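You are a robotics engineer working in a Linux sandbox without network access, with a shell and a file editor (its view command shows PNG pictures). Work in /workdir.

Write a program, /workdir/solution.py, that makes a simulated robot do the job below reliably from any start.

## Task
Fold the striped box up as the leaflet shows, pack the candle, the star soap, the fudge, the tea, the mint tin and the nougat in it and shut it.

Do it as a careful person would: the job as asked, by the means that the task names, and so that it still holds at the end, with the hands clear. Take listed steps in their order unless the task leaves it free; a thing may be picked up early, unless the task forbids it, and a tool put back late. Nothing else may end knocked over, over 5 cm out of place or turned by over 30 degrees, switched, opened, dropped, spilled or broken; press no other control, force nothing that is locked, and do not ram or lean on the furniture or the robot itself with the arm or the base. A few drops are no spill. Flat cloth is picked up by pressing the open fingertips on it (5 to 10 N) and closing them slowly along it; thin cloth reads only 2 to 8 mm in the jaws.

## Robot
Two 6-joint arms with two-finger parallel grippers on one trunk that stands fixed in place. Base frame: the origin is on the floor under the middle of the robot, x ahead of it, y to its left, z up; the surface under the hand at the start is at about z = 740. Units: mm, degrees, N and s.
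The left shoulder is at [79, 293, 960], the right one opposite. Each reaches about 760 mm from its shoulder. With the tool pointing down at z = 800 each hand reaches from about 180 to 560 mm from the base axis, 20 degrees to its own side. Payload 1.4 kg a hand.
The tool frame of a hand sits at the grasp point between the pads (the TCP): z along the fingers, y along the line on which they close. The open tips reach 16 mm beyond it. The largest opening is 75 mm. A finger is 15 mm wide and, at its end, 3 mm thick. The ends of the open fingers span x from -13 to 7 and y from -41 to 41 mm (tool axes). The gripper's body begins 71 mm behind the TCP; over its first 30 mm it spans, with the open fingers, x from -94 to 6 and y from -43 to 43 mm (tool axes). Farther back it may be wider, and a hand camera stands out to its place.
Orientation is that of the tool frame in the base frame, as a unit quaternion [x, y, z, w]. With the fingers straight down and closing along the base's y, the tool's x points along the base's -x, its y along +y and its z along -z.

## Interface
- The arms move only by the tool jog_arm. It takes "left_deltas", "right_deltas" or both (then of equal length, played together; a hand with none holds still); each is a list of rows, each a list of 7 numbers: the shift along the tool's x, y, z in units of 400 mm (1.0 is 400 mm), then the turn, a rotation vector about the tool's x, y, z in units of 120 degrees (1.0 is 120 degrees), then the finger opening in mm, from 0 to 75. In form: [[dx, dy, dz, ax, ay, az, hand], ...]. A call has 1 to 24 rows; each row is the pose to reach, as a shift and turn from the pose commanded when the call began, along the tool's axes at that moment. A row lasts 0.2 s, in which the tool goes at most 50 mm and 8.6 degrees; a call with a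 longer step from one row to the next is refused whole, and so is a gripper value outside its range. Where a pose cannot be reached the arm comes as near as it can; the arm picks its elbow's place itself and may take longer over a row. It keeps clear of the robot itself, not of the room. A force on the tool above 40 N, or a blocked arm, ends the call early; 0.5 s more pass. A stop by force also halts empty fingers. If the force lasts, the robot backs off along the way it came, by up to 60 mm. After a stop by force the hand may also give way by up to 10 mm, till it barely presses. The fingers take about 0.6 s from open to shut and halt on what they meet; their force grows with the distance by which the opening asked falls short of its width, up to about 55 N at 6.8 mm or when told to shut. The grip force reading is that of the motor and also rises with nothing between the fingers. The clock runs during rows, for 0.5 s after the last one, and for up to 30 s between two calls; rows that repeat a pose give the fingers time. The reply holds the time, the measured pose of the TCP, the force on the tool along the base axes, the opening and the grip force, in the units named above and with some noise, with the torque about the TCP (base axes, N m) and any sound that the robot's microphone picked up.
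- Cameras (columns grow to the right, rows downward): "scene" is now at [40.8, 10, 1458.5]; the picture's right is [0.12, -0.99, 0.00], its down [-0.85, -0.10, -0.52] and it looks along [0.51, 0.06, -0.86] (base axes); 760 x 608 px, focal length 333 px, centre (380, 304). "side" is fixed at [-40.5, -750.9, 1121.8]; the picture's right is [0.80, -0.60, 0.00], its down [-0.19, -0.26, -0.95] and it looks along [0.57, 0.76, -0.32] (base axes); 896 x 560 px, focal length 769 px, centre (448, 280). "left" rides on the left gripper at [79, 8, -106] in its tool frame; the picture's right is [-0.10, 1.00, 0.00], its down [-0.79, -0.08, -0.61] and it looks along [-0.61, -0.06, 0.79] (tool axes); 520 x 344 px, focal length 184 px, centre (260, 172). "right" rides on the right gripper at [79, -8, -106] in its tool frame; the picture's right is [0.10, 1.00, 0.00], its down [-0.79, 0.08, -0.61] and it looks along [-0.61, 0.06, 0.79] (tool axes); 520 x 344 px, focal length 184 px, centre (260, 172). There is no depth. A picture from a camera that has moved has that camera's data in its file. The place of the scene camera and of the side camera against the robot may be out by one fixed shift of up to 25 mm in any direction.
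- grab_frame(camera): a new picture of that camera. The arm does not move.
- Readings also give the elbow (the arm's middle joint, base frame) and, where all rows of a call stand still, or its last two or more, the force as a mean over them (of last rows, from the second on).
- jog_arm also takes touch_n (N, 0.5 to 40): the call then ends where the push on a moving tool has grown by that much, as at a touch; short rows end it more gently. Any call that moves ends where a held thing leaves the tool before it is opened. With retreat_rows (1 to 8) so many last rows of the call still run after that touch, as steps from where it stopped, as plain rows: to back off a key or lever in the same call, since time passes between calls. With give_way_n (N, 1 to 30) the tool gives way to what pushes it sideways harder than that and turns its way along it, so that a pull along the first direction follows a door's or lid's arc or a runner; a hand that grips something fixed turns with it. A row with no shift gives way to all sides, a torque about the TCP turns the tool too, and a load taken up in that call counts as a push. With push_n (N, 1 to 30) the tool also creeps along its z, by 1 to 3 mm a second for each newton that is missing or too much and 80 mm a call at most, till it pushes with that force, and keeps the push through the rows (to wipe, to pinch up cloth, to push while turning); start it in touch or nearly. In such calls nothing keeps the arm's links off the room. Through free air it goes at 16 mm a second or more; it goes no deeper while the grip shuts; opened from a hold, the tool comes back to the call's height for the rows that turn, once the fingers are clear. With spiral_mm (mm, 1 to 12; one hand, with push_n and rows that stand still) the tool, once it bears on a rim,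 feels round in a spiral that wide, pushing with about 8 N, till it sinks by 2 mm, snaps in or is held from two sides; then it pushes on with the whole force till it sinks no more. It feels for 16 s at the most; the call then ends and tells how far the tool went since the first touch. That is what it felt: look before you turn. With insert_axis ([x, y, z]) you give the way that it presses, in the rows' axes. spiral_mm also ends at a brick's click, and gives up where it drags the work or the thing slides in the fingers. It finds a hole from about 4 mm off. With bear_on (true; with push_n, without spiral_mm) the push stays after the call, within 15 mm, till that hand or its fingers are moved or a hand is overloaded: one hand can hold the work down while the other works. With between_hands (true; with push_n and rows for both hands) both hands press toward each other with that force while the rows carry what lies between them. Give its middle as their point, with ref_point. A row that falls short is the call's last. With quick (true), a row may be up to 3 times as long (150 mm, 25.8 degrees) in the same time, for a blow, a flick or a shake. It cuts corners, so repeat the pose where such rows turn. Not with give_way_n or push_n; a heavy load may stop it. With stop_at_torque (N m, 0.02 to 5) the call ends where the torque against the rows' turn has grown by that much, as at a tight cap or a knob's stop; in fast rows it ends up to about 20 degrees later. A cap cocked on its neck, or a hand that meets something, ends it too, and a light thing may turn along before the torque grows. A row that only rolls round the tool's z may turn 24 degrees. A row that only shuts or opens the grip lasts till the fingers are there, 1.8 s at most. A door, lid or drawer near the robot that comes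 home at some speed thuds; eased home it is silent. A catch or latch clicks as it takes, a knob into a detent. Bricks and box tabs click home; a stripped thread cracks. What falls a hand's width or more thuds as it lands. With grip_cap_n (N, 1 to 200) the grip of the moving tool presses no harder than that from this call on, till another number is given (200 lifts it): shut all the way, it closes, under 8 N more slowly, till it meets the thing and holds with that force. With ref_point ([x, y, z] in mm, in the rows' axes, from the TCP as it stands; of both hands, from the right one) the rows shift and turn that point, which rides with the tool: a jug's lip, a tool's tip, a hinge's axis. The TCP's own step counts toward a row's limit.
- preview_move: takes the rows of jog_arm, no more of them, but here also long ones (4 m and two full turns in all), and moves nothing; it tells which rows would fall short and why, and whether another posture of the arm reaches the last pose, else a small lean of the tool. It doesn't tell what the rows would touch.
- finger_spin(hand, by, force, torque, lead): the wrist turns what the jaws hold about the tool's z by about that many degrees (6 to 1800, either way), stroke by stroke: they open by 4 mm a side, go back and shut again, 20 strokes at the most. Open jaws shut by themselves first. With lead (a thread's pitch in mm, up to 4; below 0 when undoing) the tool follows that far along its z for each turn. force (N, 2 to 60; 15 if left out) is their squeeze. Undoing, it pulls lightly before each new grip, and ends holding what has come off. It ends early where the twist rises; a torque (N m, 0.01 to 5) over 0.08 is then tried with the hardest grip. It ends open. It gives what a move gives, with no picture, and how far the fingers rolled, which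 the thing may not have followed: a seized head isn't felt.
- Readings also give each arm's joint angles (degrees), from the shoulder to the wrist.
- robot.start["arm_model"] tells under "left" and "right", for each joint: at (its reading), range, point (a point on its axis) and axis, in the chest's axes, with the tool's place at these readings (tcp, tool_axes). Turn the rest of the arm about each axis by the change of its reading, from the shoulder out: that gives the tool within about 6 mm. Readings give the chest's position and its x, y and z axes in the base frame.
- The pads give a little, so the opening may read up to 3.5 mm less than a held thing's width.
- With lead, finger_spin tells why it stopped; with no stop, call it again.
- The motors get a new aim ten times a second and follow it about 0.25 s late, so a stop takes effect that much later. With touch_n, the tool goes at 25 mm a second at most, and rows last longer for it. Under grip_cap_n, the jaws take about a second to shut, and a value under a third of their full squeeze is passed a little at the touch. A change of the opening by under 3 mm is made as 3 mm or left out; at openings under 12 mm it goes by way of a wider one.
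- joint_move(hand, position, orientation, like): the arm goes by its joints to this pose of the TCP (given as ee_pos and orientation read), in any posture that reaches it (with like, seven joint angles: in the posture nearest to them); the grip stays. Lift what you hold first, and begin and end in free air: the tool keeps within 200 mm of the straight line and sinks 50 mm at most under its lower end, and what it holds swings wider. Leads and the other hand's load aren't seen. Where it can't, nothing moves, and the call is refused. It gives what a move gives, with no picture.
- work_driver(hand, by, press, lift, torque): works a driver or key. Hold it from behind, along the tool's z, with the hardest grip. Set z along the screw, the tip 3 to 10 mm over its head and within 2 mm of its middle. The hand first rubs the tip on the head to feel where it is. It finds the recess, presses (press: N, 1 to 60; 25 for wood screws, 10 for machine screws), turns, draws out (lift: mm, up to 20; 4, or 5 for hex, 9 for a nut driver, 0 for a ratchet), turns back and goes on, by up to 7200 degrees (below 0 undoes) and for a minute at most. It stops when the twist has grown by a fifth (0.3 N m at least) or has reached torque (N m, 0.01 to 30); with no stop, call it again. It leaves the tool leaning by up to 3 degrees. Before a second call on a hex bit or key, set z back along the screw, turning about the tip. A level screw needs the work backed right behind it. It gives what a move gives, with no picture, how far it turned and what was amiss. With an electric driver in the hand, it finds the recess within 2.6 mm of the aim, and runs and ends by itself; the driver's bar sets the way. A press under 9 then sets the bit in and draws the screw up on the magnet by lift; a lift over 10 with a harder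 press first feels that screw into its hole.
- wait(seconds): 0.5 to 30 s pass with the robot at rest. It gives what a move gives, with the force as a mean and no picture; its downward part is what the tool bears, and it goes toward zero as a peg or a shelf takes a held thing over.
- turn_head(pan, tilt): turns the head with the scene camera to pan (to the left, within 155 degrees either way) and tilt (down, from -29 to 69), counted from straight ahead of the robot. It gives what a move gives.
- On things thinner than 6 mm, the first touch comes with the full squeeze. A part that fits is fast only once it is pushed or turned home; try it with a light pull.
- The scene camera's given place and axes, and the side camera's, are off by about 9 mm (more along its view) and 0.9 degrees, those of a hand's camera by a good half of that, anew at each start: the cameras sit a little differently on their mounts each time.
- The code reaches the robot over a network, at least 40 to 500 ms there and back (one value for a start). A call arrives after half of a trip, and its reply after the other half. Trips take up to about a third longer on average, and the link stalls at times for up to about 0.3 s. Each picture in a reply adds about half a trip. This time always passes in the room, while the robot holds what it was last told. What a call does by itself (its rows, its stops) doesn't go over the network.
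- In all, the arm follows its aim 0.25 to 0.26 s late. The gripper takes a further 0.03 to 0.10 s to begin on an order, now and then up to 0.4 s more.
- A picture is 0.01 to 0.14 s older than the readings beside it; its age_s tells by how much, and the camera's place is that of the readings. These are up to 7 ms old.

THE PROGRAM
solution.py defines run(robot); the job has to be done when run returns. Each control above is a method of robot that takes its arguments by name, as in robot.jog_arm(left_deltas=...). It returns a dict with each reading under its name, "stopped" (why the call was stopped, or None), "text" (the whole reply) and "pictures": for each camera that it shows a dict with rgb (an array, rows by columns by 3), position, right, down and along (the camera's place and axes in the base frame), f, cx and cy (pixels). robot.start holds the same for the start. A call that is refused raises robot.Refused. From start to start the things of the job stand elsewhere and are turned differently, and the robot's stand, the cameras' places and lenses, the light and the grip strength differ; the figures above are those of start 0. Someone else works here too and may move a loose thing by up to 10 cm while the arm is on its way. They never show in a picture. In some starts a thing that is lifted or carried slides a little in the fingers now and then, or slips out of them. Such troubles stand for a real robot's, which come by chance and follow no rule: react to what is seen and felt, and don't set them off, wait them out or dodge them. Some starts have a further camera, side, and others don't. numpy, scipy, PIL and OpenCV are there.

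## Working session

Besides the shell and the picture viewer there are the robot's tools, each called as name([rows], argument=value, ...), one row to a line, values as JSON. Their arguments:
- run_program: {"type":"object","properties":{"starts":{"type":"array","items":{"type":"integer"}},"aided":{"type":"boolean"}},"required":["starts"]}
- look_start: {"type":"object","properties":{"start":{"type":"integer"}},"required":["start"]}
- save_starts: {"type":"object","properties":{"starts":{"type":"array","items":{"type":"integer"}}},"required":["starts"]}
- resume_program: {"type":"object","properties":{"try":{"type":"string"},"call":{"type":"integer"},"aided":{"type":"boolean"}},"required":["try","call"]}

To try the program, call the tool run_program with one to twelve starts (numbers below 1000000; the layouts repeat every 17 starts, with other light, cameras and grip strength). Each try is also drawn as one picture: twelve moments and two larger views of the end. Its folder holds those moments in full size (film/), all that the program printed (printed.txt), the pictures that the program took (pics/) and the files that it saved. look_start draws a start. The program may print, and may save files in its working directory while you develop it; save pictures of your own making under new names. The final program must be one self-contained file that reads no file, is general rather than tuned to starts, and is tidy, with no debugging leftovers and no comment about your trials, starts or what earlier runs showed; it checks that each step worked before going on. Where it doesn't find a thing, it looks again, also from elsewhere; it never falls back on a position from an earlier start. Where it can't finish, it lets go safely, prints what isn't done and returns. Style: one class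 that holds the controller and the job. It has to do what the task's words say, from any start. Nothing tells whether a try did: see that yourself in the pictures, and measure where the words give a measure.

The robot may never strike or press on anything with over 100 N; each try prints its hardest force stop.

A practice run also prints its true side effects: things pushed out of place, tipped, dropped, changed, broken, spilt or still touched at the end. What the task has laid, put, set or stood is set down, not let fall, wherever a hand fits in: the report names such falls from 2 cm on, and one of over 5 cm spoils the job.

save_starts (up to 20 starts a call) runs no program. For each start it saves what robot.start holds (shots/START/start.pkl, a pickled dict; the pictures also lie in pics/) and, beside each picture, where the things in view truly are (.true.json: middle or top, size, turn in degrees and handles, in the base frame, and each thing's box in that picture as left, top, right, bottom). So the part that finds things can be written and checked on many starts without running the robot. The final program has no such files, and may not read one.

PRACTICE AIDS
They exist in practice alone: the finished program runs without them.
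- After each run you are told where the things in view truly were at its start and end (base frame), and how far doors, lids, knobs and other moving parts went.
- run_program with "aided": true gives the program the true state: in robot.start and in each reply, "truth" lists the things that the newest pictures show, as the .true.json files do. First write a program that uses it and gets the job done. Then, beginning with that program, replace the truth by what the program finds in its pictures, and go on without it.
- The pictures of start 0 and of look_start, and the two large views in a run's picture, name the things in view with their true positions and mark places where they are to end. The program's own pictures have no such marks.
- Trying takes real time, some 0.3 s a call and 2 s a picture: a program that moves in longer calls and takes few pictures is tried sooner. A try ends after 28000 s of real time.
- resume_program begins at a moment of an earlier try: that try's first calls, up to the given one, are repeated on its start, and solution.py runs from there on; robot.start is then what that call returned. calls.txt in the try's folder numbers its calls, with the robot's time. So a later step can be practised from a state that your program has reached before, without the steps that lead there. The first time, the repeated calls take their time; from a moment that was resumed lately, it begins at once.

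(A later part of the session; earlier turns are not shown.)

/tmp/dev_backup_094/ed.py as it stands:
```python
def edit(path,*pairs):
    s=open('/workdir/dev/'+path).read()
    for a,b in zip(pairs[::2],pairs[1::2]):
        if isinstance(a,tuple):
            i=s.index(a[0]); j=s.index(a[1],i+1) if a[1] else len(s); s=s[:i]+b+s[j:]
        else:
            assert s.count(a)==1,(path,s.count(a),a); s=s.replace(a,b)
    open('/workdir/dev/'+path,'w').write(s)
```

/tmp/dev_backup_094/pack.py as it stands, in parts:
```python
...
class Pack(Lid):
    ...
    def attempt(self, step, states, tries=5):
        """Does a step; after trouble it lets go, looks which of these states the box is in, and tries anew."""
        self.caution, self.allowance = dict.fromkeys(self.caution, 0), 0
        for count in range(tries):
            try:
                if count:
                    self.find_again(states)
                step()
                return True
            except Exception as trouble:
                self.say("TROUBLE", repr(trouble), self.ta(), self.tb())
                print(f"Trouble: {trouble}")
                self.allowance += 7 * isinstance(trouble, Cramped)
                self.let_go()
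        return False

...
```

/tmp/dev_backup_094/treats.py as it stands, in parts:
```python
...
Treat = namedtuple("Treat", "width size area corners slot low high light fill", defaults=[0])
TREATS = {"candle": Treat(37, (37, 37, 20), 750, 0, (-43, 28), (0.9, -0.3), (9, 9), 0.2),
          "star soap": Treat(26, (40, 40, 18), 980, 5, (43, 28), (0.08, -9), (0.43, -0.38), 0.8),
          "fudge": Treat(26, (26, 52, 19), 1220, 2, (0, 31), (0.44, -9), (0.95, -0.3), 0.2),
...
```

View /workdir/v/a.png

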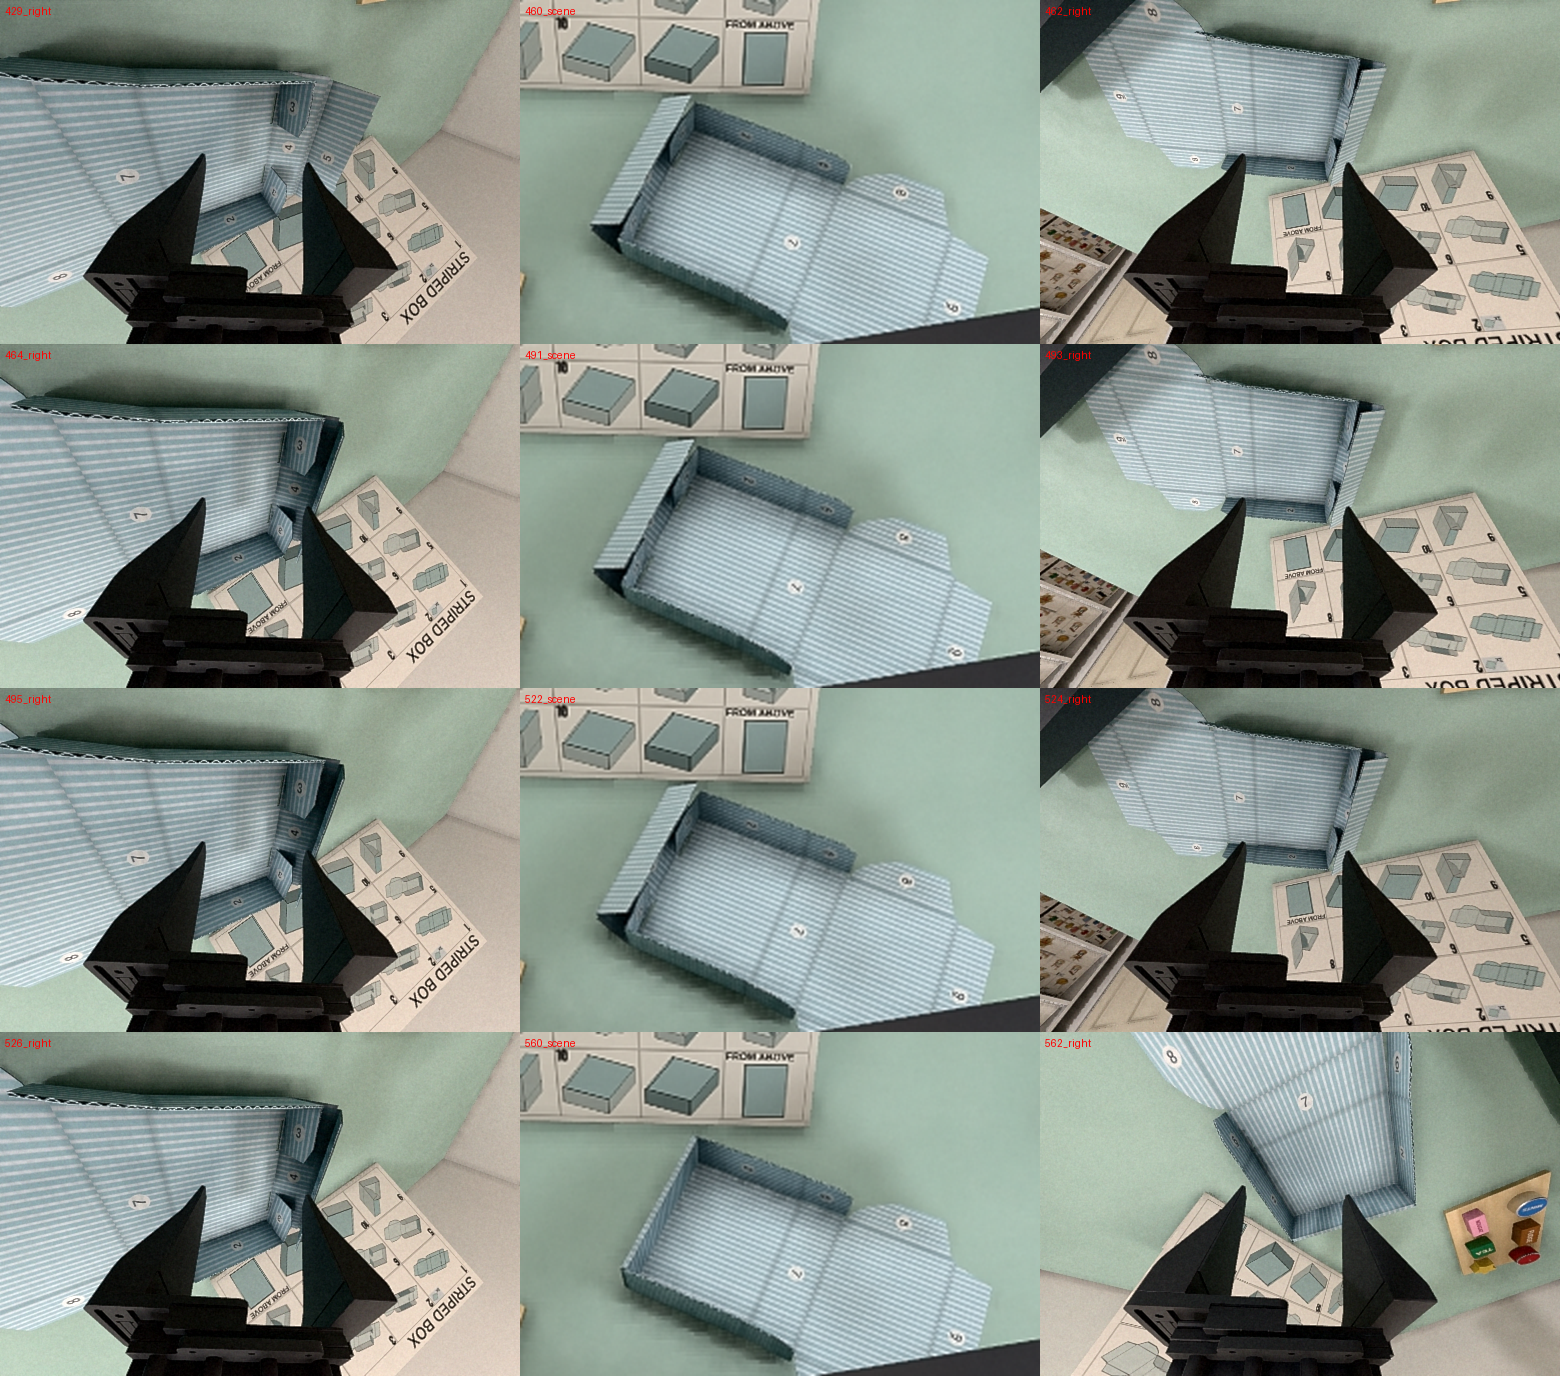

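```bash
cd /workdir/dev; python - <<'EOF_PY'
from ed import edit
edit('treats.py','(-43, 28)','(-43, 30)','(43, 28)','(43, 31)','(0, 31)','(0, 36)')
edit('pack.py','tries=5','tries=7','self.allowance += 7 * isinstance(trouble, Cramped)','self.allowance = min(self.allowance + 7 * isinstance(trouble, Cramped), 28)')
EOF_PY
python lint.py | grep -v top; python build.py; grep -nE "open\(|pickle|truth|\.json|debug|TODO|trial|start [0-9]|runs/|self\.(say|rep|lies|snap)\(" /tmp/solution.py; grep -n "^class \|^def run" /tmp/solution.py; awk 'length>130' /tmp/solution.py | wc -l; sed -n 1,125p /tmp/solution.py
```

```text
pack unused work
1996 lines
829:        trials = np.linspace(*self.solve(h, np.array(nearest)), 31)[None]
831:            paths = self.chain(h, trials)[0]
836:            strides = abs(np.diff(trials, axis=1)).max(-1)
841:            trials = trials[best] + np.r_[[0 * share], bumps, bumps[:, ::-1]] * chance.normal(0, spread, (25, 1, 6))
378:class BoxPacker:
1995:def run(robot):
0
"""Folds the striped box up as its leaflet shows, packs the six treats in it and shuts it.

The program keeps a model of the box: its place and the angle of every crease. It fits that model to pictures to find
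the box, to calibrate the arms and to check each fold. Before each step it brings the box to where the hands have room.

The frame of the box has its origin under the middle of the base. U runs along the front wall to the near side, V from
the front wall to the lid. Poses are 4 x 4 matrices; units are mm, degrees and N. A step that fails raises
RuntimeError, or LookupError where the table has no place for it, and is then tried anew.
"""
import re
from collections import namedtuple
from contextlib import suppress
from functools import partial
from itertools import product

import cv2
import numpy as np
from scipy.ndimage import distance_transform_edt
from scipy.optimize import least_squares
from scipy.sparse import coo_matrix
from scipy.sparse.csgraph import dijkstra
from scipy.spatial import KDTree
from scipy.spatial.transform import Rotation

HANDS = ("left", "right")
U, V, UP = np.eye(3)
TIP = np.array([0.0, 0.0, 16.0])
DOWN = np.diag([-1.0, 1.0, -1.0])
# The joints that move; how stiff each is (N m a radian), and how far it sags unread (degrees for each N m).
JOINTS = [0, 1, 3, 4, 5, 6]
STIFFNESS = np.array([220.0, 350.0, 190.0, 22.0, 14.0, 11.0])
SAG = np.array([0.0, 0.08, 0.03, 0.55, 0.9, 0.0])
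# Balls (x, y, z, radius) that outline an arm, in the frames of the hand, each finger, the wrist and the forearm.
FLANK = [(-11, 37, -79, 8), (-48, 39, -85, 4), (-87, 41, -75, 6), (89, 17, -127, 3)]
SPINE = [(-101, 0, -85, 6), (98, 0, -120, 7), (70, 0, -125, 6), (29, 0, -122, 6), (-46, 0, -147, 28)]
FINGER = [(4, 3, 15, 3), (0, 13, -11, 5), (2, 25, -55, 5), (-46, 24, -33, 4), (-91, 21, -55, 7)]
HULL = [[(x, side * y, z, r) for x, y, z, r in FLANK for side in (1, -1)] + SPINE,
        FINGER, [(x, -y, z, r) for x, y, z, r in FINGER],
        [(4, 0, -3, 29), (-73, 0, 7, 31), (-30, 0, -9, 30), (-73, 0, -22, 29), (-2, 0, -71, 48)],
        [(21, 5, 17, 27), (-13, -8, 19, 32), (0, 5, -33, 40), (0, 13, -79, 31), (0, 18, -143, 34), (0, 6, -200, 35),
         (0, 0, -252, 50)]]
HULL_RADII = np.concatenate(HULL)[:, 3]

# The height of the table, and the thickness of the card and of the board.
TABLE, CARD, BOARD = 740.0, 1.5, 9.0

# Balls that fill a hand, and where each hand waits.
BALLS = np.array([(-5, 0, 8, 13), (-12, 0, -30, 24), (-26, 0, -72, 39), (-59, 0, -80, 49), (80, 0, -120, 26),
                  (35, 0, -128, 12), (-48, 0, -130, 36)], float)
PARKED = {"left": (280, 280, 980), "right": (250, -520, 980)}
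# Where the right hand's camera overlooks the table, as place and stance.
OVERLOOKS = [((235, -180, 1015), (180, 16, 28)), ((235, -340, 1015), (180, 14, 0))]
# The chart of the table.
MAP_CORNER, MAP_SIZE, MAP_CELL = np.array([0, -800]), (900, 1500), 3
# In the frame of the box: the middle of the blank, the points that it stands on, and which way its ends lie.
MIDDLE = np.array([0.0, 60.0, 0.0])
FEET = [(u, v, 0) for u in (-65, 65) for v in (-60, 60)]
SIGN = {"near": 1, "far": -1, "front": -1, "back": 1}

# How far short of a panel's edge the fingers are told to shut while they pry it up.
BITE = 12
# How the front wall may stand: flat, raised more or less, rolled and sprung back, or shut.
FRONT_STATES = [dict(front=front, top=top, inner=inner)
                for front, top, inner in ((0, 0, 42), (32, 3, 42), (54, 2, 30), (52, 30, 76), (90, 90, 90))]
# Poses to calibrate from, as hand, x, y, height and stance: high over the table, and low over the blank's usual place.
HIGH_POSTS = [("right", 330, -380, 170, 270), ("right", 300, -260, 150, 180), ("right", 340, -140, 130, 100),
              ("left", 320, 60, 170, 90, 10, 270), ("left", 300, 0, 140, 170, 20, 300),
              ("left", 400, -40, 130, 60, 25, 315)]
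LOW_POSTS = [("left", 330, -110, 80, 40, 38, 305), ("left", 420, -60, 80, 215, 38, 315), ("left", 400, 90, 170, 100),
             ("left", 330, -90, 90, 125, 18, 305), ("right", 380, -120, 80, 180, 30, 90),
             ("right", 280, -150, 70, 95, 25, 180), ("right", 420, -220, 70, 270, 35, 0),
             ("right", 360, -380, 80, 180, 25, 270), ("right", 290, -300, 70, 270, 20, 180),
             ("right", 430, -260, 60, 100)]

# Width between the fingers, size, coloured area of the top, corners (0: round), place in the box,
# the bounds of its colour and its least brightness, both relative to the table's, and how much of a disc it must fill.
Treat = namedtuple("Treat", "width size area corners slot low high light fill", defaults=[0])
TREATS = {"candle": Treat(37, (37, 37, 20), 750, 0, (-43, 30), (0.9, -0.3), (9, 9), 0.2),
          "star soap": Treat(26, (40, 40, 18), 980, 5, (43, 31), (0.08, -9), (0.43, -0.38), 0.8),
          "fudge": Treat(26, (26, 52, 19), 1220, 2, (0, 36), (0.44, -9), (0.95, -0.3), 0.2),
          "tea": Treat(38, (38, 38, 20), 1100, 4, (-43, -24), (-9, -9), (-0.45, -0.2), 0.2),
          "mint tin": Treat(39, (39, 39, 18), 720, 0, (43, -24), (-9, 0.38), (-0.12, 9), 0.2),
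          "nougat": Treat(24, (24, 52, 18), 1050, 2, (0, -26), (0.3, 0.13), (0.9, 9), 0.2)}
# How a treat looks when it lies upside down, where that differs: the tin is bare metal below.
UNDERSIDES = {"mint tin": TREATS["mint tin"]._replace(area=1150, low=(0.08, 0.02), high=(0.25, 0.17), light=0.6,
                                                      fill=0.7)}
# The least by which the open fingers are wider than the treat that they take.
SNUG = 11
# Where a treat stands, the heading on which the fingers close on it, and its place in the frame of the box.
Find = namedtuple("Find", "foot across local")

# How the lid may stand: open, sprung back more or less, or shut.
LID_STATES = [dict(back=back, lid=lid, flap=flap) for back, lid, flap in ((20, 2, 76), (45, 18, 72), (25, 50, 70),
                                                                          (55, 50, 70), (82, 52, 70), (90, 90, 88))]


def pose(p=(0, 0, 0), R=np.eye(3)):
    T = np.zeros(np.broadcast_shapes(np.shape(p)[:-1], R.shape[:-2]) + (4, 4))
    T[..., :3, :3], T[..., :3, 3], T[..., 3, 3] = R, p, 1
    return T


def dot(a, b):
    return (a * b).sum(-1, keepdims=True)


def cross(a, b):
    return a[..., [1, 2, 0]] * b[..., [2, 0, 1]] - a[..., [2, 0, 1]] * b[..., [1, 2, 0]]


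def unit(v):
    v = np.asarray(v, float)
    return v / np.linalg.norm(v, axis=-1, keepdims=True)


def rot(axis, degrees):
    axis = np.eye(3)["xyz".index(axis)] if isinstance(axis, str) else unit(axis)
    return cv2.Rodrigues(axis * np.radians(degrees))[0]


def rotvec(R):
    return np.degrees(Rotation.from_matrix(R).as_rotvec())


def inv(T):
```

```bash
cd /workdir; tail -75 /tmp/solution.py; grep -nE "^\s*#" /tmp/solution.py | sed -n 1,200p | awk -F: '$1>125' | cut -c1-150
```

```text
        self.bring(needs, [out * 151], (385, -255))
        self.calibrate(LOW_POSTS)

    def let_go(self):
        """Frees both hands, whatever they hold or press on."""
        opening, self.carrying = 12 if self.carrying else 55, False
        for h in sorted(HANDS, key=lambda h: -self.tip(h)[2]):
            with suppress(RuntimeError, self.robot.Refused):
                if h == "left" and self.box is not None and self.box[2, 2] < 0.99:
                    self.move(h, level(self.box) @ self.here(h), force=[0 * UP], turn=4)
            with suppress(RuntimeError, self.robot.Refused):
                if 0.4 < self.state[h + "_width"] < 45:
                    self.move(h, self.hand(h), force=[0 * UP], grip=self.state[h + "_width"] + opening, rest=4,
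                              grip_cap_n=200)
                self.goal[h], self.load[h] = self.hand(h), np.zeros(3)
                if self.tip(h)[2] < TABLE + 200:
                    self.move(h, self.goal[h] @ pose([0, 0, -30]), step=12)
            for _ in range(2):
                with suppress(RuntimeError, self.robot.Refused):
                    self.back_off(h)
        self.box = self.box if self.box is None else level(self.box)

    def attempt(self, step, states, tries=7):
        """Does a step; after trouble it lets go, looks which of these states the box is in, and tries anew."""
        self.caution, self.allowance = dict.fromkeys(self.caution, 0), 0
        for count in range(tries):
            try:
                if count:
                    self.find_again(states)
                step()
                return True
            except Exception as trouble:
                print(f"Trouble: {trouble}")
                self.allowance = min(self.allowance + 7 * isinstance(trouble, LookupError), 28)
                self.let_go()
        return False

    def agenda(self):
        """What is to be done, in order, with the states that each step may leave the box in."""
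        yield "prepare the work", self.prepare_work, ()
        yield "raise the sides", self.raise_sides, swung("near side", "far side")
        yield "set the sides upright", self.set_sides, swung("near side", "far side")
        yield "bend the inner wall", self.bend_inner_wall, swung("inner")
        for end in "near", "far":
            states = swung(end + " front ear") + [{end + " side": 65}]
            yield f"fold the {end} front ear", partial(self.fold_front_ear, end), states
        yield "raise the front wall", self.raise_front_wall, FRONT_STATES[:2]
        yield "roll and lock the inner wall", self.close_front, FRONT_STATES
        for end in "far", "near":
            yield f"fold the {end} back ear", partial(self.fold_back_ear, end), swung(end + " back ear")
        yield "raise the back wall", self.raise_back_wall, swung("back")[:3]
        for end in "near", "far":
            yield f"crease the {end} wing", partial(self.crease_wing, end), swung(end + " wing", back=35)
        yield "crease the flap", self.crease_flap, swung("flap", back=18) + swung("flap", back=35)
        yield "set the box down", self.set_box_down, swung("back")[:2]
        for name in TREATS:
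            yield f"pack the {name}", partial(self.pack, name), ()
        yield "check that all is packed", self.pack_strays, ()
        yield "shut the lid", self.shut_lid, LID_STATES
        yield "take the hands away", self.clear_hands, LID_STATES

    def work(self):
        agenda = list(self.agenda())
        for done, (what, step, states) in enumerate(agenda):
            print(f"Next: {what}")
            if not self.attempt(step, states):
                with suppress(RuntimeError, self.robot.Refused):
                    self.clear_hands()
                print("Not done:", ", ".join(what for what, *_ in agenda[done:]))
                return
        print("The box is folded, packed and shut.")


def run(robot):
    BoxPacker(robot).work()
405:    # The arms
572:    # Pictures
720:    # Calibration
774:    # Free moves
927:    # Finding the box
1051:    # Room on the table
1128:    # Moving the box
1270:    # Sides and front
1570:    # Back and lid
1732:    # Treats
1912:    # The job
```

```bash
cd /workdir/dev; sed -i 's/\btrials\b/courses/g' setup.py; grep -n "courses" *.py | cut -c1-120; python build.py; cp /tmp/solution.py /workdir/solution.py; cd ..; python -c "import solution"; cp solution.py /tmp/solution_095.py; diff /tmp/solution_094.py solution.py | grep -c '^>'
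```

```text
setup.py:113:        courses = np.linspace(*self.solve(h, np.array(nearest)), 31)[None]
setup.py:115:            paths = self.chain(h, courses)[0]
setup.py:119:            strides = abs(np.diff(courses, axis=1)).max(-1)
setup.py:124:            courses = courses[best] + np.r_[[0 * share], bumps, bumps[:, ::-1]] * chance.normal(0, spread, 
1996 lines
9
```

run_program(starts=[117,118,119,120,121,122,123,124,125,126,127,128])

```text
start 117: the program ran to its end; ended at 1430 s after 665 calls; force stops 0; side effects: none; picture: runs/095_start117/film.png
truly, at the start (base frame, mm): striped box middle [266.0, -249.0, 741.0], turned 173.0 degrees; candle middle [290.0, 169.0, 759.0], turned 19.0 degrees; striped box inside top [266.0, -250.0, 742.0], turned 173.0 degrees; star soap middle [358.0, 190.0, 758.0], turned 6.0 degrees; fudge middle [311.0, 92.0, 758.0], turned 102.0 degrees; tea middle [379.0, 110.0, 759.0], turned 21.0 degrees; mint tin middle [332.0, 15.0, 758.0], turned 3.0 degrees; nougat middle [400.0, 33.0, 758.0], turned 109.0 degrees; striped box inner wall middle [284.0, -98.0, 741.0], turned to -0.0 degrees (shut 90.0, open 0.0); striped box wall top middle [281.0, -126.0, 741.0], turned to -0.0 degrees (shut 90.0, open 0.0); striped box front wall middle [278.0, -154.0, 741.0], turned to -0.0 degrees (shut 90.0, open 0.0); striped box left front ear middle [394.0, -167.0, 741.0], turned to -0.0 degrees (shut 90.0, open 0.0); treats board middle [345.0, 101.0, 744.0], turned 15.0 degrees; striped box right front ear middle [162.0, -139.0, 741.0], turned to -0.0 degrees (shut 90.0, open 0.0); striped box left side middle [382.0, -263.0, 741.0], turned to -0.0 degrees (shut 90.0, open 0.0); striped box right side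 middle [150.0, -234.0, 741.0], turned to -0.0 degrees (shut 90.0, open 0.0)
truly, at the end (base frame, mm): striped box middle [348.0, -130.0, 741.0], turned 170.0 degrees; candle middle [387.0, -163.0, 752.0], turned -24.0 degrees; striped box inside top [348.0, -131.0, 742.0], turned 170.0 degrees; star soap middle [302.0, -151.0, 751.0], turned -45.0 degrees; fudge middle [342.0, -164.0, 751.0], turned 81.0 degrees; tea middle [395.0, -114.0, 752.0], turned -9.0 degrees; mint tin middle [311.0, -95.0, 751.0], turned -32.0 degrees; nougat middle [353.0, -103.0, 751.0], turned 81.0 degrees; treats board middle [345.0, 101.0, 744.0], turned 15.0 degrees; striped box right front ear middle [298.0, -53.0, 767.0], turned to 89.6 degrees (shut 90.0, open 0.0); striped box wall top middle [359.0, -63.0, 793.0], turned to 83.6 degrees (shut 90.0, open 0.0); striped box back wall middle [336.0, -200.0, 767.0], turned to 87.6 degrees (shut 90.0, open 0.0); striped box right back ear middle [274.0, -186.0, 767.0], turned to 89.5 degrees (shut 90.0, open 0.0); striped box front wall middle [359.0, -61.0, 767.0], turned to 89.5 degrees (shut 90.0, open 0.0); striped box lid flap middle [358.0, -69.0, 773.0], turned to 88.4 degrees (shut 90.0, open 0.0); striped box inner wall middle [359.0, -66.0, 768.0], turned to 95.5 degrees (shut 90.0, open 0.0)
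truly, parts that move: striped box inner wall turns from 90 (shut) to 0 (open) degrees: -0 at the start, -0 to 128.4 on the way, 95.5 at the end; striped box wall top turns from 90 (shut) to 0 (open) degrees: -0 at the start, -0.8 to 90 on the way, 83.6 at the end; striped box front wall turns from 90 (shut) to 0 (open) degrees: -0 at the start, -3.1 to 90.5 on the way, 89.5 at the end; striped box left front ear turns from 90 (shut) to 0 (open) degrees: -0 at the start, -13.6 to 153.3 on the way, 89.6 at the end; striped box right front ear turns from 90 (shut) to 0 (open) degrees: -0 at the start, -9 to 153.3 on the way, 89.6 at the end; striped box left side turns from 90 (shut) to 0 (open) degrees: -0 at the start, -0 to 147.3 on the way, 89.3 at the end; striped box right side turns from 90 (shut) to 0 (open) degrees: -0 at the start, -0 to 145.1 on the way, 89.3 at the end; striped box lid flap turns from 90 (shut) to 0 (open) degrees: 0 at the start, -14.3 to 136.8 on the way, 88.4 at the end
Next: prepare the work
Next: raise the sides
Next: set the sides upright
Next: bend the inner wall
Next: fold the near front ear
Next: fold the far front ear
Next: raise the front wall
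Next: roll and lock the inner wall
Next: fold the far back ear
Next: fold the near back ear
Next: raise the back wall
Next: crease the near wing
Next: crease the far wing
Next: crease the flap
Next: set the box down
Next: pack the candle
Next: pack the star soap
Next: pack the fudge
Next: pack the tea
Next: pack the mint tin
Next: pack the nougat
Next: check that all is packed
Next: shut the lid
Next: take the hands away
The box is folded, packed and shut.

start 118: the program ran to its end; ended at 1246 s after 599 calls; force stops 0; side effects: none; picture: runs/095_start118/film.png
truly, at the start (base frame, mm): striped box middle [326.0, -103.0, 741.0], turned 167.0 degrees; candle middle [388.0, 230.0, 759.0], turned -4.0 degrees; striped box inside top [325.0, -104.0, 742.0], turned 167.0 degrees; star soap middle [458.0, 223.0, 758.0], turned -17.0 degrees; fudge middle [378.0, 151.0, 760.0], turned 79.0 degrees; tea middle [447.0, 141.0, 760.0], turned -2.0 degrees; mint tin middle [367.0, 71.0, 760.0], turned -20.0 degrees; nougat middle [437.0, 62.0, 760.0], turned 87.0 degrees; striped box right front ear middle [234.0, 18.0, 741.0], turned to -0.0 degrees (shut 90.0, open 0.0); striped box right side middle [212.0, -76.0, 741.0], turned to 0.0 degrees (shut 90.0, open 0.0); striped box front wall middle [347.0, -10.0, 741.0], turned to -0.1 degrees (shut 90.0, open 0.0); striped box wall top middle [354.0, 18.0, 741.0], turned to 0.0 degrees (shut 90.0, open 0.0); striped box inner wall middle [360.0, 45.0, 741.0], turned to 0.0 degrees (shut 90.0, open 0.0); treats board middle [413.0, 146.0, 746.0], turned -8.0 degrees; striped box right back ear middle [190.0, -169.0, 741.0], turned to 0.0 degrees (shut 90.0, open 0.0); striped box back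 wall middle [304.0, -196.0, 741.0], turned to 0.0 degrees (shut 90.0, open 0.0)
truly, at the end (base frame, mm): striped box middle [371.0, -90.0, 741.0], turned 179.0 degrees; candle middle [413.0, -121.0, 752.0], turned -62.0 degrees; striped box inside top [371.0, -91.0, 742.0], turned 179.0 degrees; star soap middle [327.0, -123.0, 751.0], turned -37.0 degrees; fudge middle [369.0, -130.0, 751.0], turned 89.0 degrees; tea middle [414.0, -70.0, 752.0], turned -90.0 degrees; mint tin middle [327.0, -64.0, 751.0], turned -53.0 degrees; nougat middle [370.0, -68.0, 751.0], turned 89.0 degrees; treats board middle [413.0, 146.0, 744.0], turned -7.0 degrees; striped box wall top middle [373.0, -22.0, 793.0], turned to 87.9 degrees (shut 90.0, open 0.0); striped box front wall middle [373.0, -20.0, 767.0], turned to 89.5 degrees (shut 90.0, open 0.0); striped box lid flap middle [373.0, -29.0, 773.0], turned to 88.2 degrees (shut 90.0, open 0.0); striped box inner wall middle [373.0, -25.0, 768.0], turned to 91.3 degrees (shut 90.0, open 0.0); striped box left front ear middle [435.0, -24.0, 767.0], turned to 89.6 degrees (shut 90.0, open 0.0); striped box right lid wing middle [283.0, -90.0, 774.0], turned to 88.3 degrees (shut 90.0, open 0.0); striped box right side middle [280.0, -88.0, 767.0], turned to 89.4 degrees (shut 90.0, open 0.0)
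truly, parts that move: striped box right front ear turns from 90 (shut) to 0 (open) degrees: -0 at the start, -13 to 152.6 on the way, 89.6 at the end; striped box right side turns from 90 (shut) to 0 (open) degrees: 0 at the start, 0 to 147 on the way, 89.4 at the end; striped box front wall turns from 90 (shut) to 0 (open) degrees: -0.1 at the start, -0.7 to 90.5 on the way, 89.5 at the end; striped box wall top turns from 90 (shut) to 0 (open) degrees: 0 at the start, -2.1 to 94.2 on the way, 87.9 at the end; striped box inner wall turns from 90 (shut) to 0 (open) degrees: 0 at the start, -0.1 to 127.9 on the way, 91.3 at the end; striped box right back ear turns from 90 (shut) to 0 (open) degrees: 0 at the start, -13.3 to 153.5 on the way, 89.5 at the end; striped box back wall turns from 90 (shut) to 0 (open) degrees: 0 at the start, -1 to 90.5 on the way, 87.6 at the end; striped box left front ear turns from 90 (shut) to 0 (open) degrees: -0 at the start, -8.5 to 152.4 on the way, 89.6 at the end
Next: prepare the work
Next: raise the sides
Next: set the sides upright
Trouble: right hand out of reach, approached as far as the arm can: row 8 (row 8: the arm would meet the robot's body; short by 5.0 mm and 1.0 degrees)
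Next: bend the inner wall
Next: fold the near front ear
Next: fold the far front ear
Next: raise the front wall
Next: roll and lock the inner wall
Next: fold the far back ear
Next: fold the near back ear
Next: raise the back wall
Next: crease the near wing
Next: crease the far wing
Next: crease the flap
Next: set the box down
Next: pack the candle
Next: pack the star soap
Next: pack the fudge
Next: pack the tea
Next: pack the mint tin
Next: pack the nougat
Next: check that all is packed
Next: shut the lid
Next: take the hands away
The box is folded, packed and shut.

start 119: the program ran to its end; ended at 1300 s after 622 calls; force stops 0; side effects: none; picture: runs/095_start119/film.png
truly, at the start (base frame, mm): striped box middle [513.0, -133.0, 741.0], turned 169.0 degrees; candle middle [398.0, 155.0, 760.0], turned 40.0 degrees; striped box inside top [513.0, -134.0, 742.0], turned 169.0 degrees; star soap middle [454.0, 198.0, 758.0], turned 27.0 degrees; fudge middle [445.0, 90.0, 760.0], turned 123.0 degrees; tea middle [502.0, 131.0, 760.0], turned 42.0 degrees; mint tin middle [491.0, 26.0, 760.0], turned 24.0 degrees; nougat middle [548.0, 66.0, 760.0], turned 130.0 degrees; striped box right side middle [398.0, -111.0, 741.0], turned to 0.0 degrees (shut 90.0, open 0.0); treats board middle [473.0, 111.0, 746.0], turned 36.0 degrees; striped box right front ear middle [417.0, -16.0, 741.0], turned to -0.0 degrees (shut 90.0, open 0.0); striped box right back ear middle [381.0, -204.0, 741.0], turned to 0.0 degrees (shut 90.0, open 0.0); striped box right lid wing middle [371.0, -301.0, 741.0], turned to 0.0 degrees (shut 90.0, open 0.0); striped box front wall middle [532.0, -39.0, 741.0], turned to -0.0 degrees (shut 90.0, open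 0.0); striped box back wall middle [495.0, -227.0, 741.0], turned to 0.0 degrees (shut 90.0, open 0.0); striped box wall top middle [537.0, -11.0, 741.0], turned to -0.0 degrees (shut 90.0, open 0.0)
truly, at the end (base frame, mm): striped box middle [379.0, -114.0, 741.0], turned 179.0 degrees; candle middle [422.0, -139.0, 752.0], turned -9.0 degrees; striped box inside top [379.0, -115.0, 742.0], turned 179.0 degrees; star soap middle [336.0, -143.0, 751.0], turned -37.0 degrees; fudge middle [378.0, -148.0, 751.0], turned 89.0 degrees; tea middle [423.0, -91.0, 752.0], turned -1.0 degrees; mint tin middle [338.0, -91.0, 751.0], turned -7.0 degrees; nougat middle [380.0, -92.0, 751.0], turned 89.0 degrees; treats board middle [463.0, 109.0, 744.0], turned 31.0 degrees; striped box wall top middle [381.0, -46.0, 793.0], turned to 93.0 degrees (shut 90.0, open 0.0); striped box right front ear middle [319.0, -45.0, 767.0], turned to 89.6 degrees (shut 90.0, open 0.0); striped box front wall middle [381.0, -44.0, 767.0], turned to 89.5 degrees (shut 90.0, open 0.0); striped box lid flap middle [381.0, -53.0, 774.0], turned to 88.6 degrees (shut 90.0, open 0.0); striped box inner wall middle [381.0, -49.0, 767.0], turned to 86.2 degrees (shut 90.0, open 0.0); striped box left front ear middle [443.0, -48.0, 767.0], turned to 89.6 degrees (shut 90.0, open 0.0); striped box right back ear middle [314.0, -180.0, 767.0], turned to 89.5 degrees (shut 90.0, open 0.0)
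truly, parts that move: striped box right side turns from 90 (shut) to 0 (open) degrees: 0 at the start, 0 to 147.2 on the way, 89.6 at the end; striped box right front ear turns from 90 (shut) to 0 (open) degrees: -0 at the start, -13.3 to 152.4 on the way, 89.6 at the end; striped box right back ear turns from 90 (shut) to 0 (open) degrees: 0 at the start, -13.6 to 153.1 on the way, 89.5 at the end; striped box right lid wing turns from 90 (shut) to 0 (open) degrees: 0 at the start, -0.1 to 158.4 on the way, 89 at the end; striped box front wall turns from 90 (shut) to 0 (open) degrees: -0 at the start, -0.2 to 90.5 on the way, 89.5 at the end; striped box back wall turns from 90 (shut) to 0 (open) degrees: 0 at the start, -1.5 to 90.5 on the way, 87.6 at the end; striped box wall top turns from 90 (shut) to 0 (open) degrees: -0 at the start, -1.4 to 97.3 on the way, 93 at the end; striped box inner wall turns from 90 (shut) to 0 (open) degrees: -0 at the start, -0.1 to 127 on the way, 86.2 at the end
Next: prepare the work
Next: raise the sides
Next: set the sides upright
Next: bend the inner wall
Next: fold the near front ear
Next: fold the far front ear
Next: raise the front wall
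Next: roll and lock the inner wall
Next: fold the far back ear
Next: fold the near back ear
Next: raise the back wall
Next: crease the near wing
Next: crease the far wing
Next: crease the flap
Next: set the box down
Next: pack the candle
Next: pack the star soap
Next: pack the fudge
Next: pack the tea
Next: pack the mint tin
Next: pack the nougat
Next: check that all is packed
Next: shut the lid
Next: take the hands away
The box is folded, packed and shut.

start 120: the program ran to its end; ended at 1414 s after 684 calls; force stops 1, the hardest at 40 N; side effects: none; picture: runs/095_start120/film.png
truly, at the start (base frame, mm): striped box middle [318.0, -116.0, 741.0], turned -157.0 degrees; candle middle [378.0, 150.0, 759.0], turned 99.0 degrees; striped box inside top [318.0, -117.0, 742.0], turned -157.0 degrees; star soap middle [370.0, 220.0, 758.0], turned 86.0 degrees; fudge middle [458.0, 157.0, 758.0], turned -178.0 degrees; tea middle [452.0, 227.0, 759.0], turned 101.0 degrees; mint tin middle [538.0, 164.0, 758.0], turned 83.0 degrees; nougat middle [531.0, 234.0, 758.0], turned -171.0 degrees; striped box front wall middle [281.0, -28.0, 741.0], turned to -0.0 degrees (shut 90.0, open 0.0); striped box wall top middle [270.0, -1.0, 741.0], turned to -0.0 degrees (shut 90.0, open 0.0); striped box inner wall middle [259.0, 24.0, 741.0], turned to -0.0 degrees (shut 90.0, open 0.0); striped box right front ear middle [173.0, -72.0, 741.0], turned to -0.0 degrees (shut 90.0, open 0.0); striped box right side middle [210.0, -161.0, 741.0], turned to -0.0 degrees (shut 90.0, open 0.0); treats board middle [455.0, 192.0, 744.0], turned 95.0 degrees; striped box left front ear middle [388.0, 18.0, 741.0], turned to -0.0 degrees (shut 90.0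, open 0.0); striped box left side middle [426.0, -70.0, 741.0], turned to -0.0 degrees (shut 90.0, open 0.0)
truly, at the end (base frame, mm): striped box middle [385.0, -80.0, 741.0], turned 176.0 degrees; candle middle [426.0, -105.0, 752.0], turned 52.0 degrees; striped box inside top [385.0, -81.0, 742.0], turned 176.0 degrees; star soap middle [339.0, -110.0, 751.0], turned 35.0 degrees; fudge middle [382.0, -113.0, 751.0], turned 86.0 degrees; tea middle [429.0, -55.0, 752.0], turned 86.0 degrees; mint tin middle [345.0, -50.0, 751.0], turned 28.0 degrees; nougat middle [387.0, -51.0, 751.0], turned 87.0 degrees; treats board middle [455.0, 192.0, 744.0], turned 95.0 degrees; striped box wall top middle [390.0, -12.0, 793.0], turned to 92.3 degrees (shut 90.0, open 0.0); striped box front wall middle [390.0, -10.0, 767.0], turned to 89.5 degrees (shut 90.0, open 0.0); striped box lid flap middle [389.0, -18.0, 772.0], turned to 87.9 degrees (shut 90.0, open 0.0); striped box inner wall middle [389.0, -15.0, 767.0], turned to 86.9 degrees (shut 90.0, open 0.0); striped box left front ear middle [451.0, -17.0, 767.0], turned to 89.6 degrees (shut 90.0, open 0.0); striped box right lid wing middle [297.0, -75.0, 774.0], turned to 90.0 degrees (shut 90.0, open 0.0); striped box right side middle [294.0, -73.0, 767.0], turned to 89.4 degrees (shut 90.0, open 0.0)
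truly, parts that move: striped box front wall turns from 90 (shut) to 0 (open) degrees: -0 at the start, -3.8 to 90.6 on the way, 89.5 at the end; striped box wall top turns from 90 (shut) to 0 (open) degrees: -0 at the start, -1 to 97 on the way, 92.3 at the end; striped box inner wall turns from 90 (shut) to 0 (open) degrees: -0 at the start, -0 to 127.1 on the way, 86.9 at the end; striped box right front ear turns from 90 (shut) to 0 (open) degrees: -0 at the start, -10.5 to 149.8 on the way, 89.6 at the end; striped box right side turns from 90 (shut) to 0 (open) degrees: -0 at the start, -0 to 145.8 on the way, 89.4 at the end; striped box left front ear turns from 90 (shut) to 0 (open) degrees: -0 at the start, -8.9 to 153 on the way, 89.6 at the end; striped box left side turns from 90 (shut) to 0 (open) degrees: -0 at the start, -0 to 145.1 on the way, 89.4 at the end; striped box right lid wing turns from 90 (shut) to 0 (open) degrees: 0 at the start, -0.9 to 159.5 on the way, 90 at the end
Next: prepare the work
Next: raise the sides
Next: set the sides upright
Next: bend the inner wall
Next: fold the near front ear
Next: fold the far front ear
Next: raise the front wall
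Next: roll and lock the inner wall
Next: fold the far back ear
Next: fold the near back ear
Next: raise the back wall
Next: crease the near wing
Next: crease the far wing
Next: crease the flap
Next: set the box down
Next: pack the candle
Next: pack the star soap
Next: pack the fudge
Next: pack the tea
Next: pack the mint tin
Next: pack the nougat
Next: check that all is packed
Next: shut the lid
Next: take the hands away
The box is folded, packed and shut.

start 121: the program ran to its end; ended at 1421 s after 593 calls; force stops 1, the hardest at 40 N; side effects: none; picture: runs/095_start121/film.png
truly, at the start (base frame, mm): striped box middle [506.0, -108.0, 741.0], turned 166.0 degrees; candle middle [463.0, 82.0, 761.0], turned 158.0 degrees; striped box inside top [506.0, -109.0, 742.0], turned 166.0 degrees; star soap middle [399.0, 111.0, 760.0], turned 145.0 degrees; fudge middle [498.0, 154.0, 760.0], turned -119.0 degrees; tea middle [435.0, 184.0, 760.0], turned 160.0 degrees; mint tin middle [533.0, 225.0, 759.0], turned 142.0 degrees; nougat middle [470.0, 256.0, 758.0], turned -112.0 degrees; striped box right side middle [393.0, -80.0, 741.0], turned to 0.0 degrees (shut 90.0, open 0.0); striped box right front ear middle [416.0, 14.0, 741.0], turned to 0.1 degrees (shut 90.0, open 0.0); striped box right back ear middle [370.0, -172.0, 741.0], turned to 0.0 degrees (shut 90.0, open 0.0); treats board middle [467.0, 169.0, 746.0], turned 154.0 degrees; striped box right lid wing middle [356.0, -267.0, 741.0], turned to 0.0 degrees (shut 90.0, open 0.0); striped box front wall middle [530.0, -15.0, 741.0], turned to -0.1 degrees (shut 90.0, open 0.0); striped box back wall middle [483.0, -201.0, 741.0], turned to 0.0 degrees (shut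 90.0, open 0.0); striped box wall top middle [536.0, 13.0, 741.0], turned to -0.0 degrees (shut 90.0, open 0.0)
truly, at the end (base frame, mm): striped box middle [404.0, -65.0, 741.0], turned 178.0 degrees; candle middle [444.0, -92.0, 752.0], turned 128.0 degrees; striped box inside top [404.0, -67.0, 742.0], turned 178.0 degrees; star soap middle [353.0, -93.0, 751.0], turned 105.0 degrees; fudge middle [400.0, -99.0, 751.0], turned -92.0 degrees; tea middle [446.0, -43.0, 752.0], turned 88.0 degrees; mint tin middle [360.0, -37.0, 751.0], turned 82.0 degrees; nougat middle [403.0, -40.0, 751.0], turned -92.0 degrees; treats board middle [467.0, 169.0, 744.0], turned 154.0 degrees; striped box right front ear middle [345.0, 4.0, 767.0], turned to 89.6 degrees (shut 90.0, open 0.0); striped box wall top middle [407.0, 2.0, 793.0], turned to 86.9 degrees (shut 90.0, open 0.0); striped box front wall middle [407.0, 4.0, 767.0], turned to 89.5 degrees (shut 90.0, open 0.0); striped box inner wall middle [406.0, -1.0, 768.0], turned to 92.2 degrees (shut 90.0, open 0.0); striped box lid flap middle [406.0, -4.0, 771.0], turned to 87.5 degrees (shut 90.0, open 0.0); striped box left front ear middle [468.0, 0.0, 767.0], turned to 89.6 degrees (shut 90.0, open 0.0); striped box right lid wing middle [317.0, -64.0, 773.0], turned to 91.4 degrees (shut 90.0, open 0.0)
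truly, parts that move: striped box right side turns from 90 (shut) to 0 (open) degrees: 0 at the start, 0 to 151.2 on the way, 89.4 at the end; striped box right front ear turns from 90 (shut) to 0 (open) degrees: 0.1 at the start, -24.5 to 152.6 on the way, 89.6 at the end; striped box right back ear turns from 90 (shut) to 0 (open) degrees: 0 at the start, -24.9 to 152.6 on the way, 89.5 at the end; striped box right lid wing turns from 90 (shut) to 0 (open) degrees: 0 at the start, -0.3 to 160.5 on the way, 91.4 at the end; striped box front wall turns from 90 (shut) to 0 (open) degrees: -0.1 at the start, -2.2 to 90.5 on the way, 89.5 at the end; striped box back wall turns from 90 (shut) to 0 (open) degrees: 0 at the start, -1.3 to 90.5 on the way, 87.7 at the end; striped box wall top turns from 90 (shut) to 0 (open) degrees: -0 at the start, -1 to 92.4 on the way, 86.9 at the end; striped box lid flap turns from 90 (shut) to 0 (open) degrees: -0 at the start, -17.5 to 136.6 on the way, 87.5 at the end
Next: prepare the work
Next: raise the sides
Next: set the sides upright
Next: bend the inner wall
Next: fold the near front ear
Next: fold the far front ear
Next: raise the front wall
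Next: roll and lock the inner wall
Next: fold the far back ear
Next: fold the near back ear
Next: raise the back wall
Next: crease the near wing
Next: crease the far wing
Next: crease the flap
Next: set the box down
Next: pack the candle
Next: pack the star soap
Next: pack the fudge
Next: pack the tea
Next: pack the mint tin
Next: pack the nougat
Next: check that all is packed
Next: shut the lid
Next: take the hands away
The box is folded, packed and shut.

start 122: the program ran to its end; ended at 1300 s after 612 calls; force stops 0; side effects: none; picture: runs/095_start122/film.png
truly, at the start (base frame, mm): striped box middle [464.0, -308.0, 741.0], turned 26.0 degrees; candle middle [490.0, 141.0, 759.0], turned -90.0 degrees; striped box inside top [463.0, -306.0, 742.0], turned 26.0 degrees; star soap middle [488.0, 71.0, 758.0], turned -103.0 degrees; fudge middle [410.0, 147.0, 758.0], turned -7.0 degrees; tea middle [406.0, 77.0, 759.0], turned -88.0 degrees; mint tin middle [331.0, 152.0, 758.0], turned -106.0 degrees; nougat middle [326.0, 83.0, 758.0], turned 0.0 degrees; striped box left lid wing middle [283.0, -183.0, 741.0], turned to 0.0 degrees (shut 90.0, open 0.0); striped box lid middle [381.0, -139.0, 741.0], turned to 0.0 degrees (shut 90.0, open 0.0); striped box lid flap middle [342.0, -60.0, 741.0], turned to 0.0 degrees (shut 90.0, open 0.0); treats board middle [408.0, 112.0, 744.0], turned -94.0 degrees; striped box left back ear middle [317.0, -274.0, 741.0], turned to 0.0 degrees (shut 90.0, open 0.0); striped box back wall middle [422.0, -222.0, 741.0], turned to -0.0 degrees (shut 90.0, open 0.0); striped box right lid wing middle [476.0, -89.0, 741.0], turned to 0.0 degrees (shut 90.0, open 0.0); striped box right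 back ear middle [527.0, -171.0, 741.0], turned to 0.0 degrees (shut 90.0, open 0.0)
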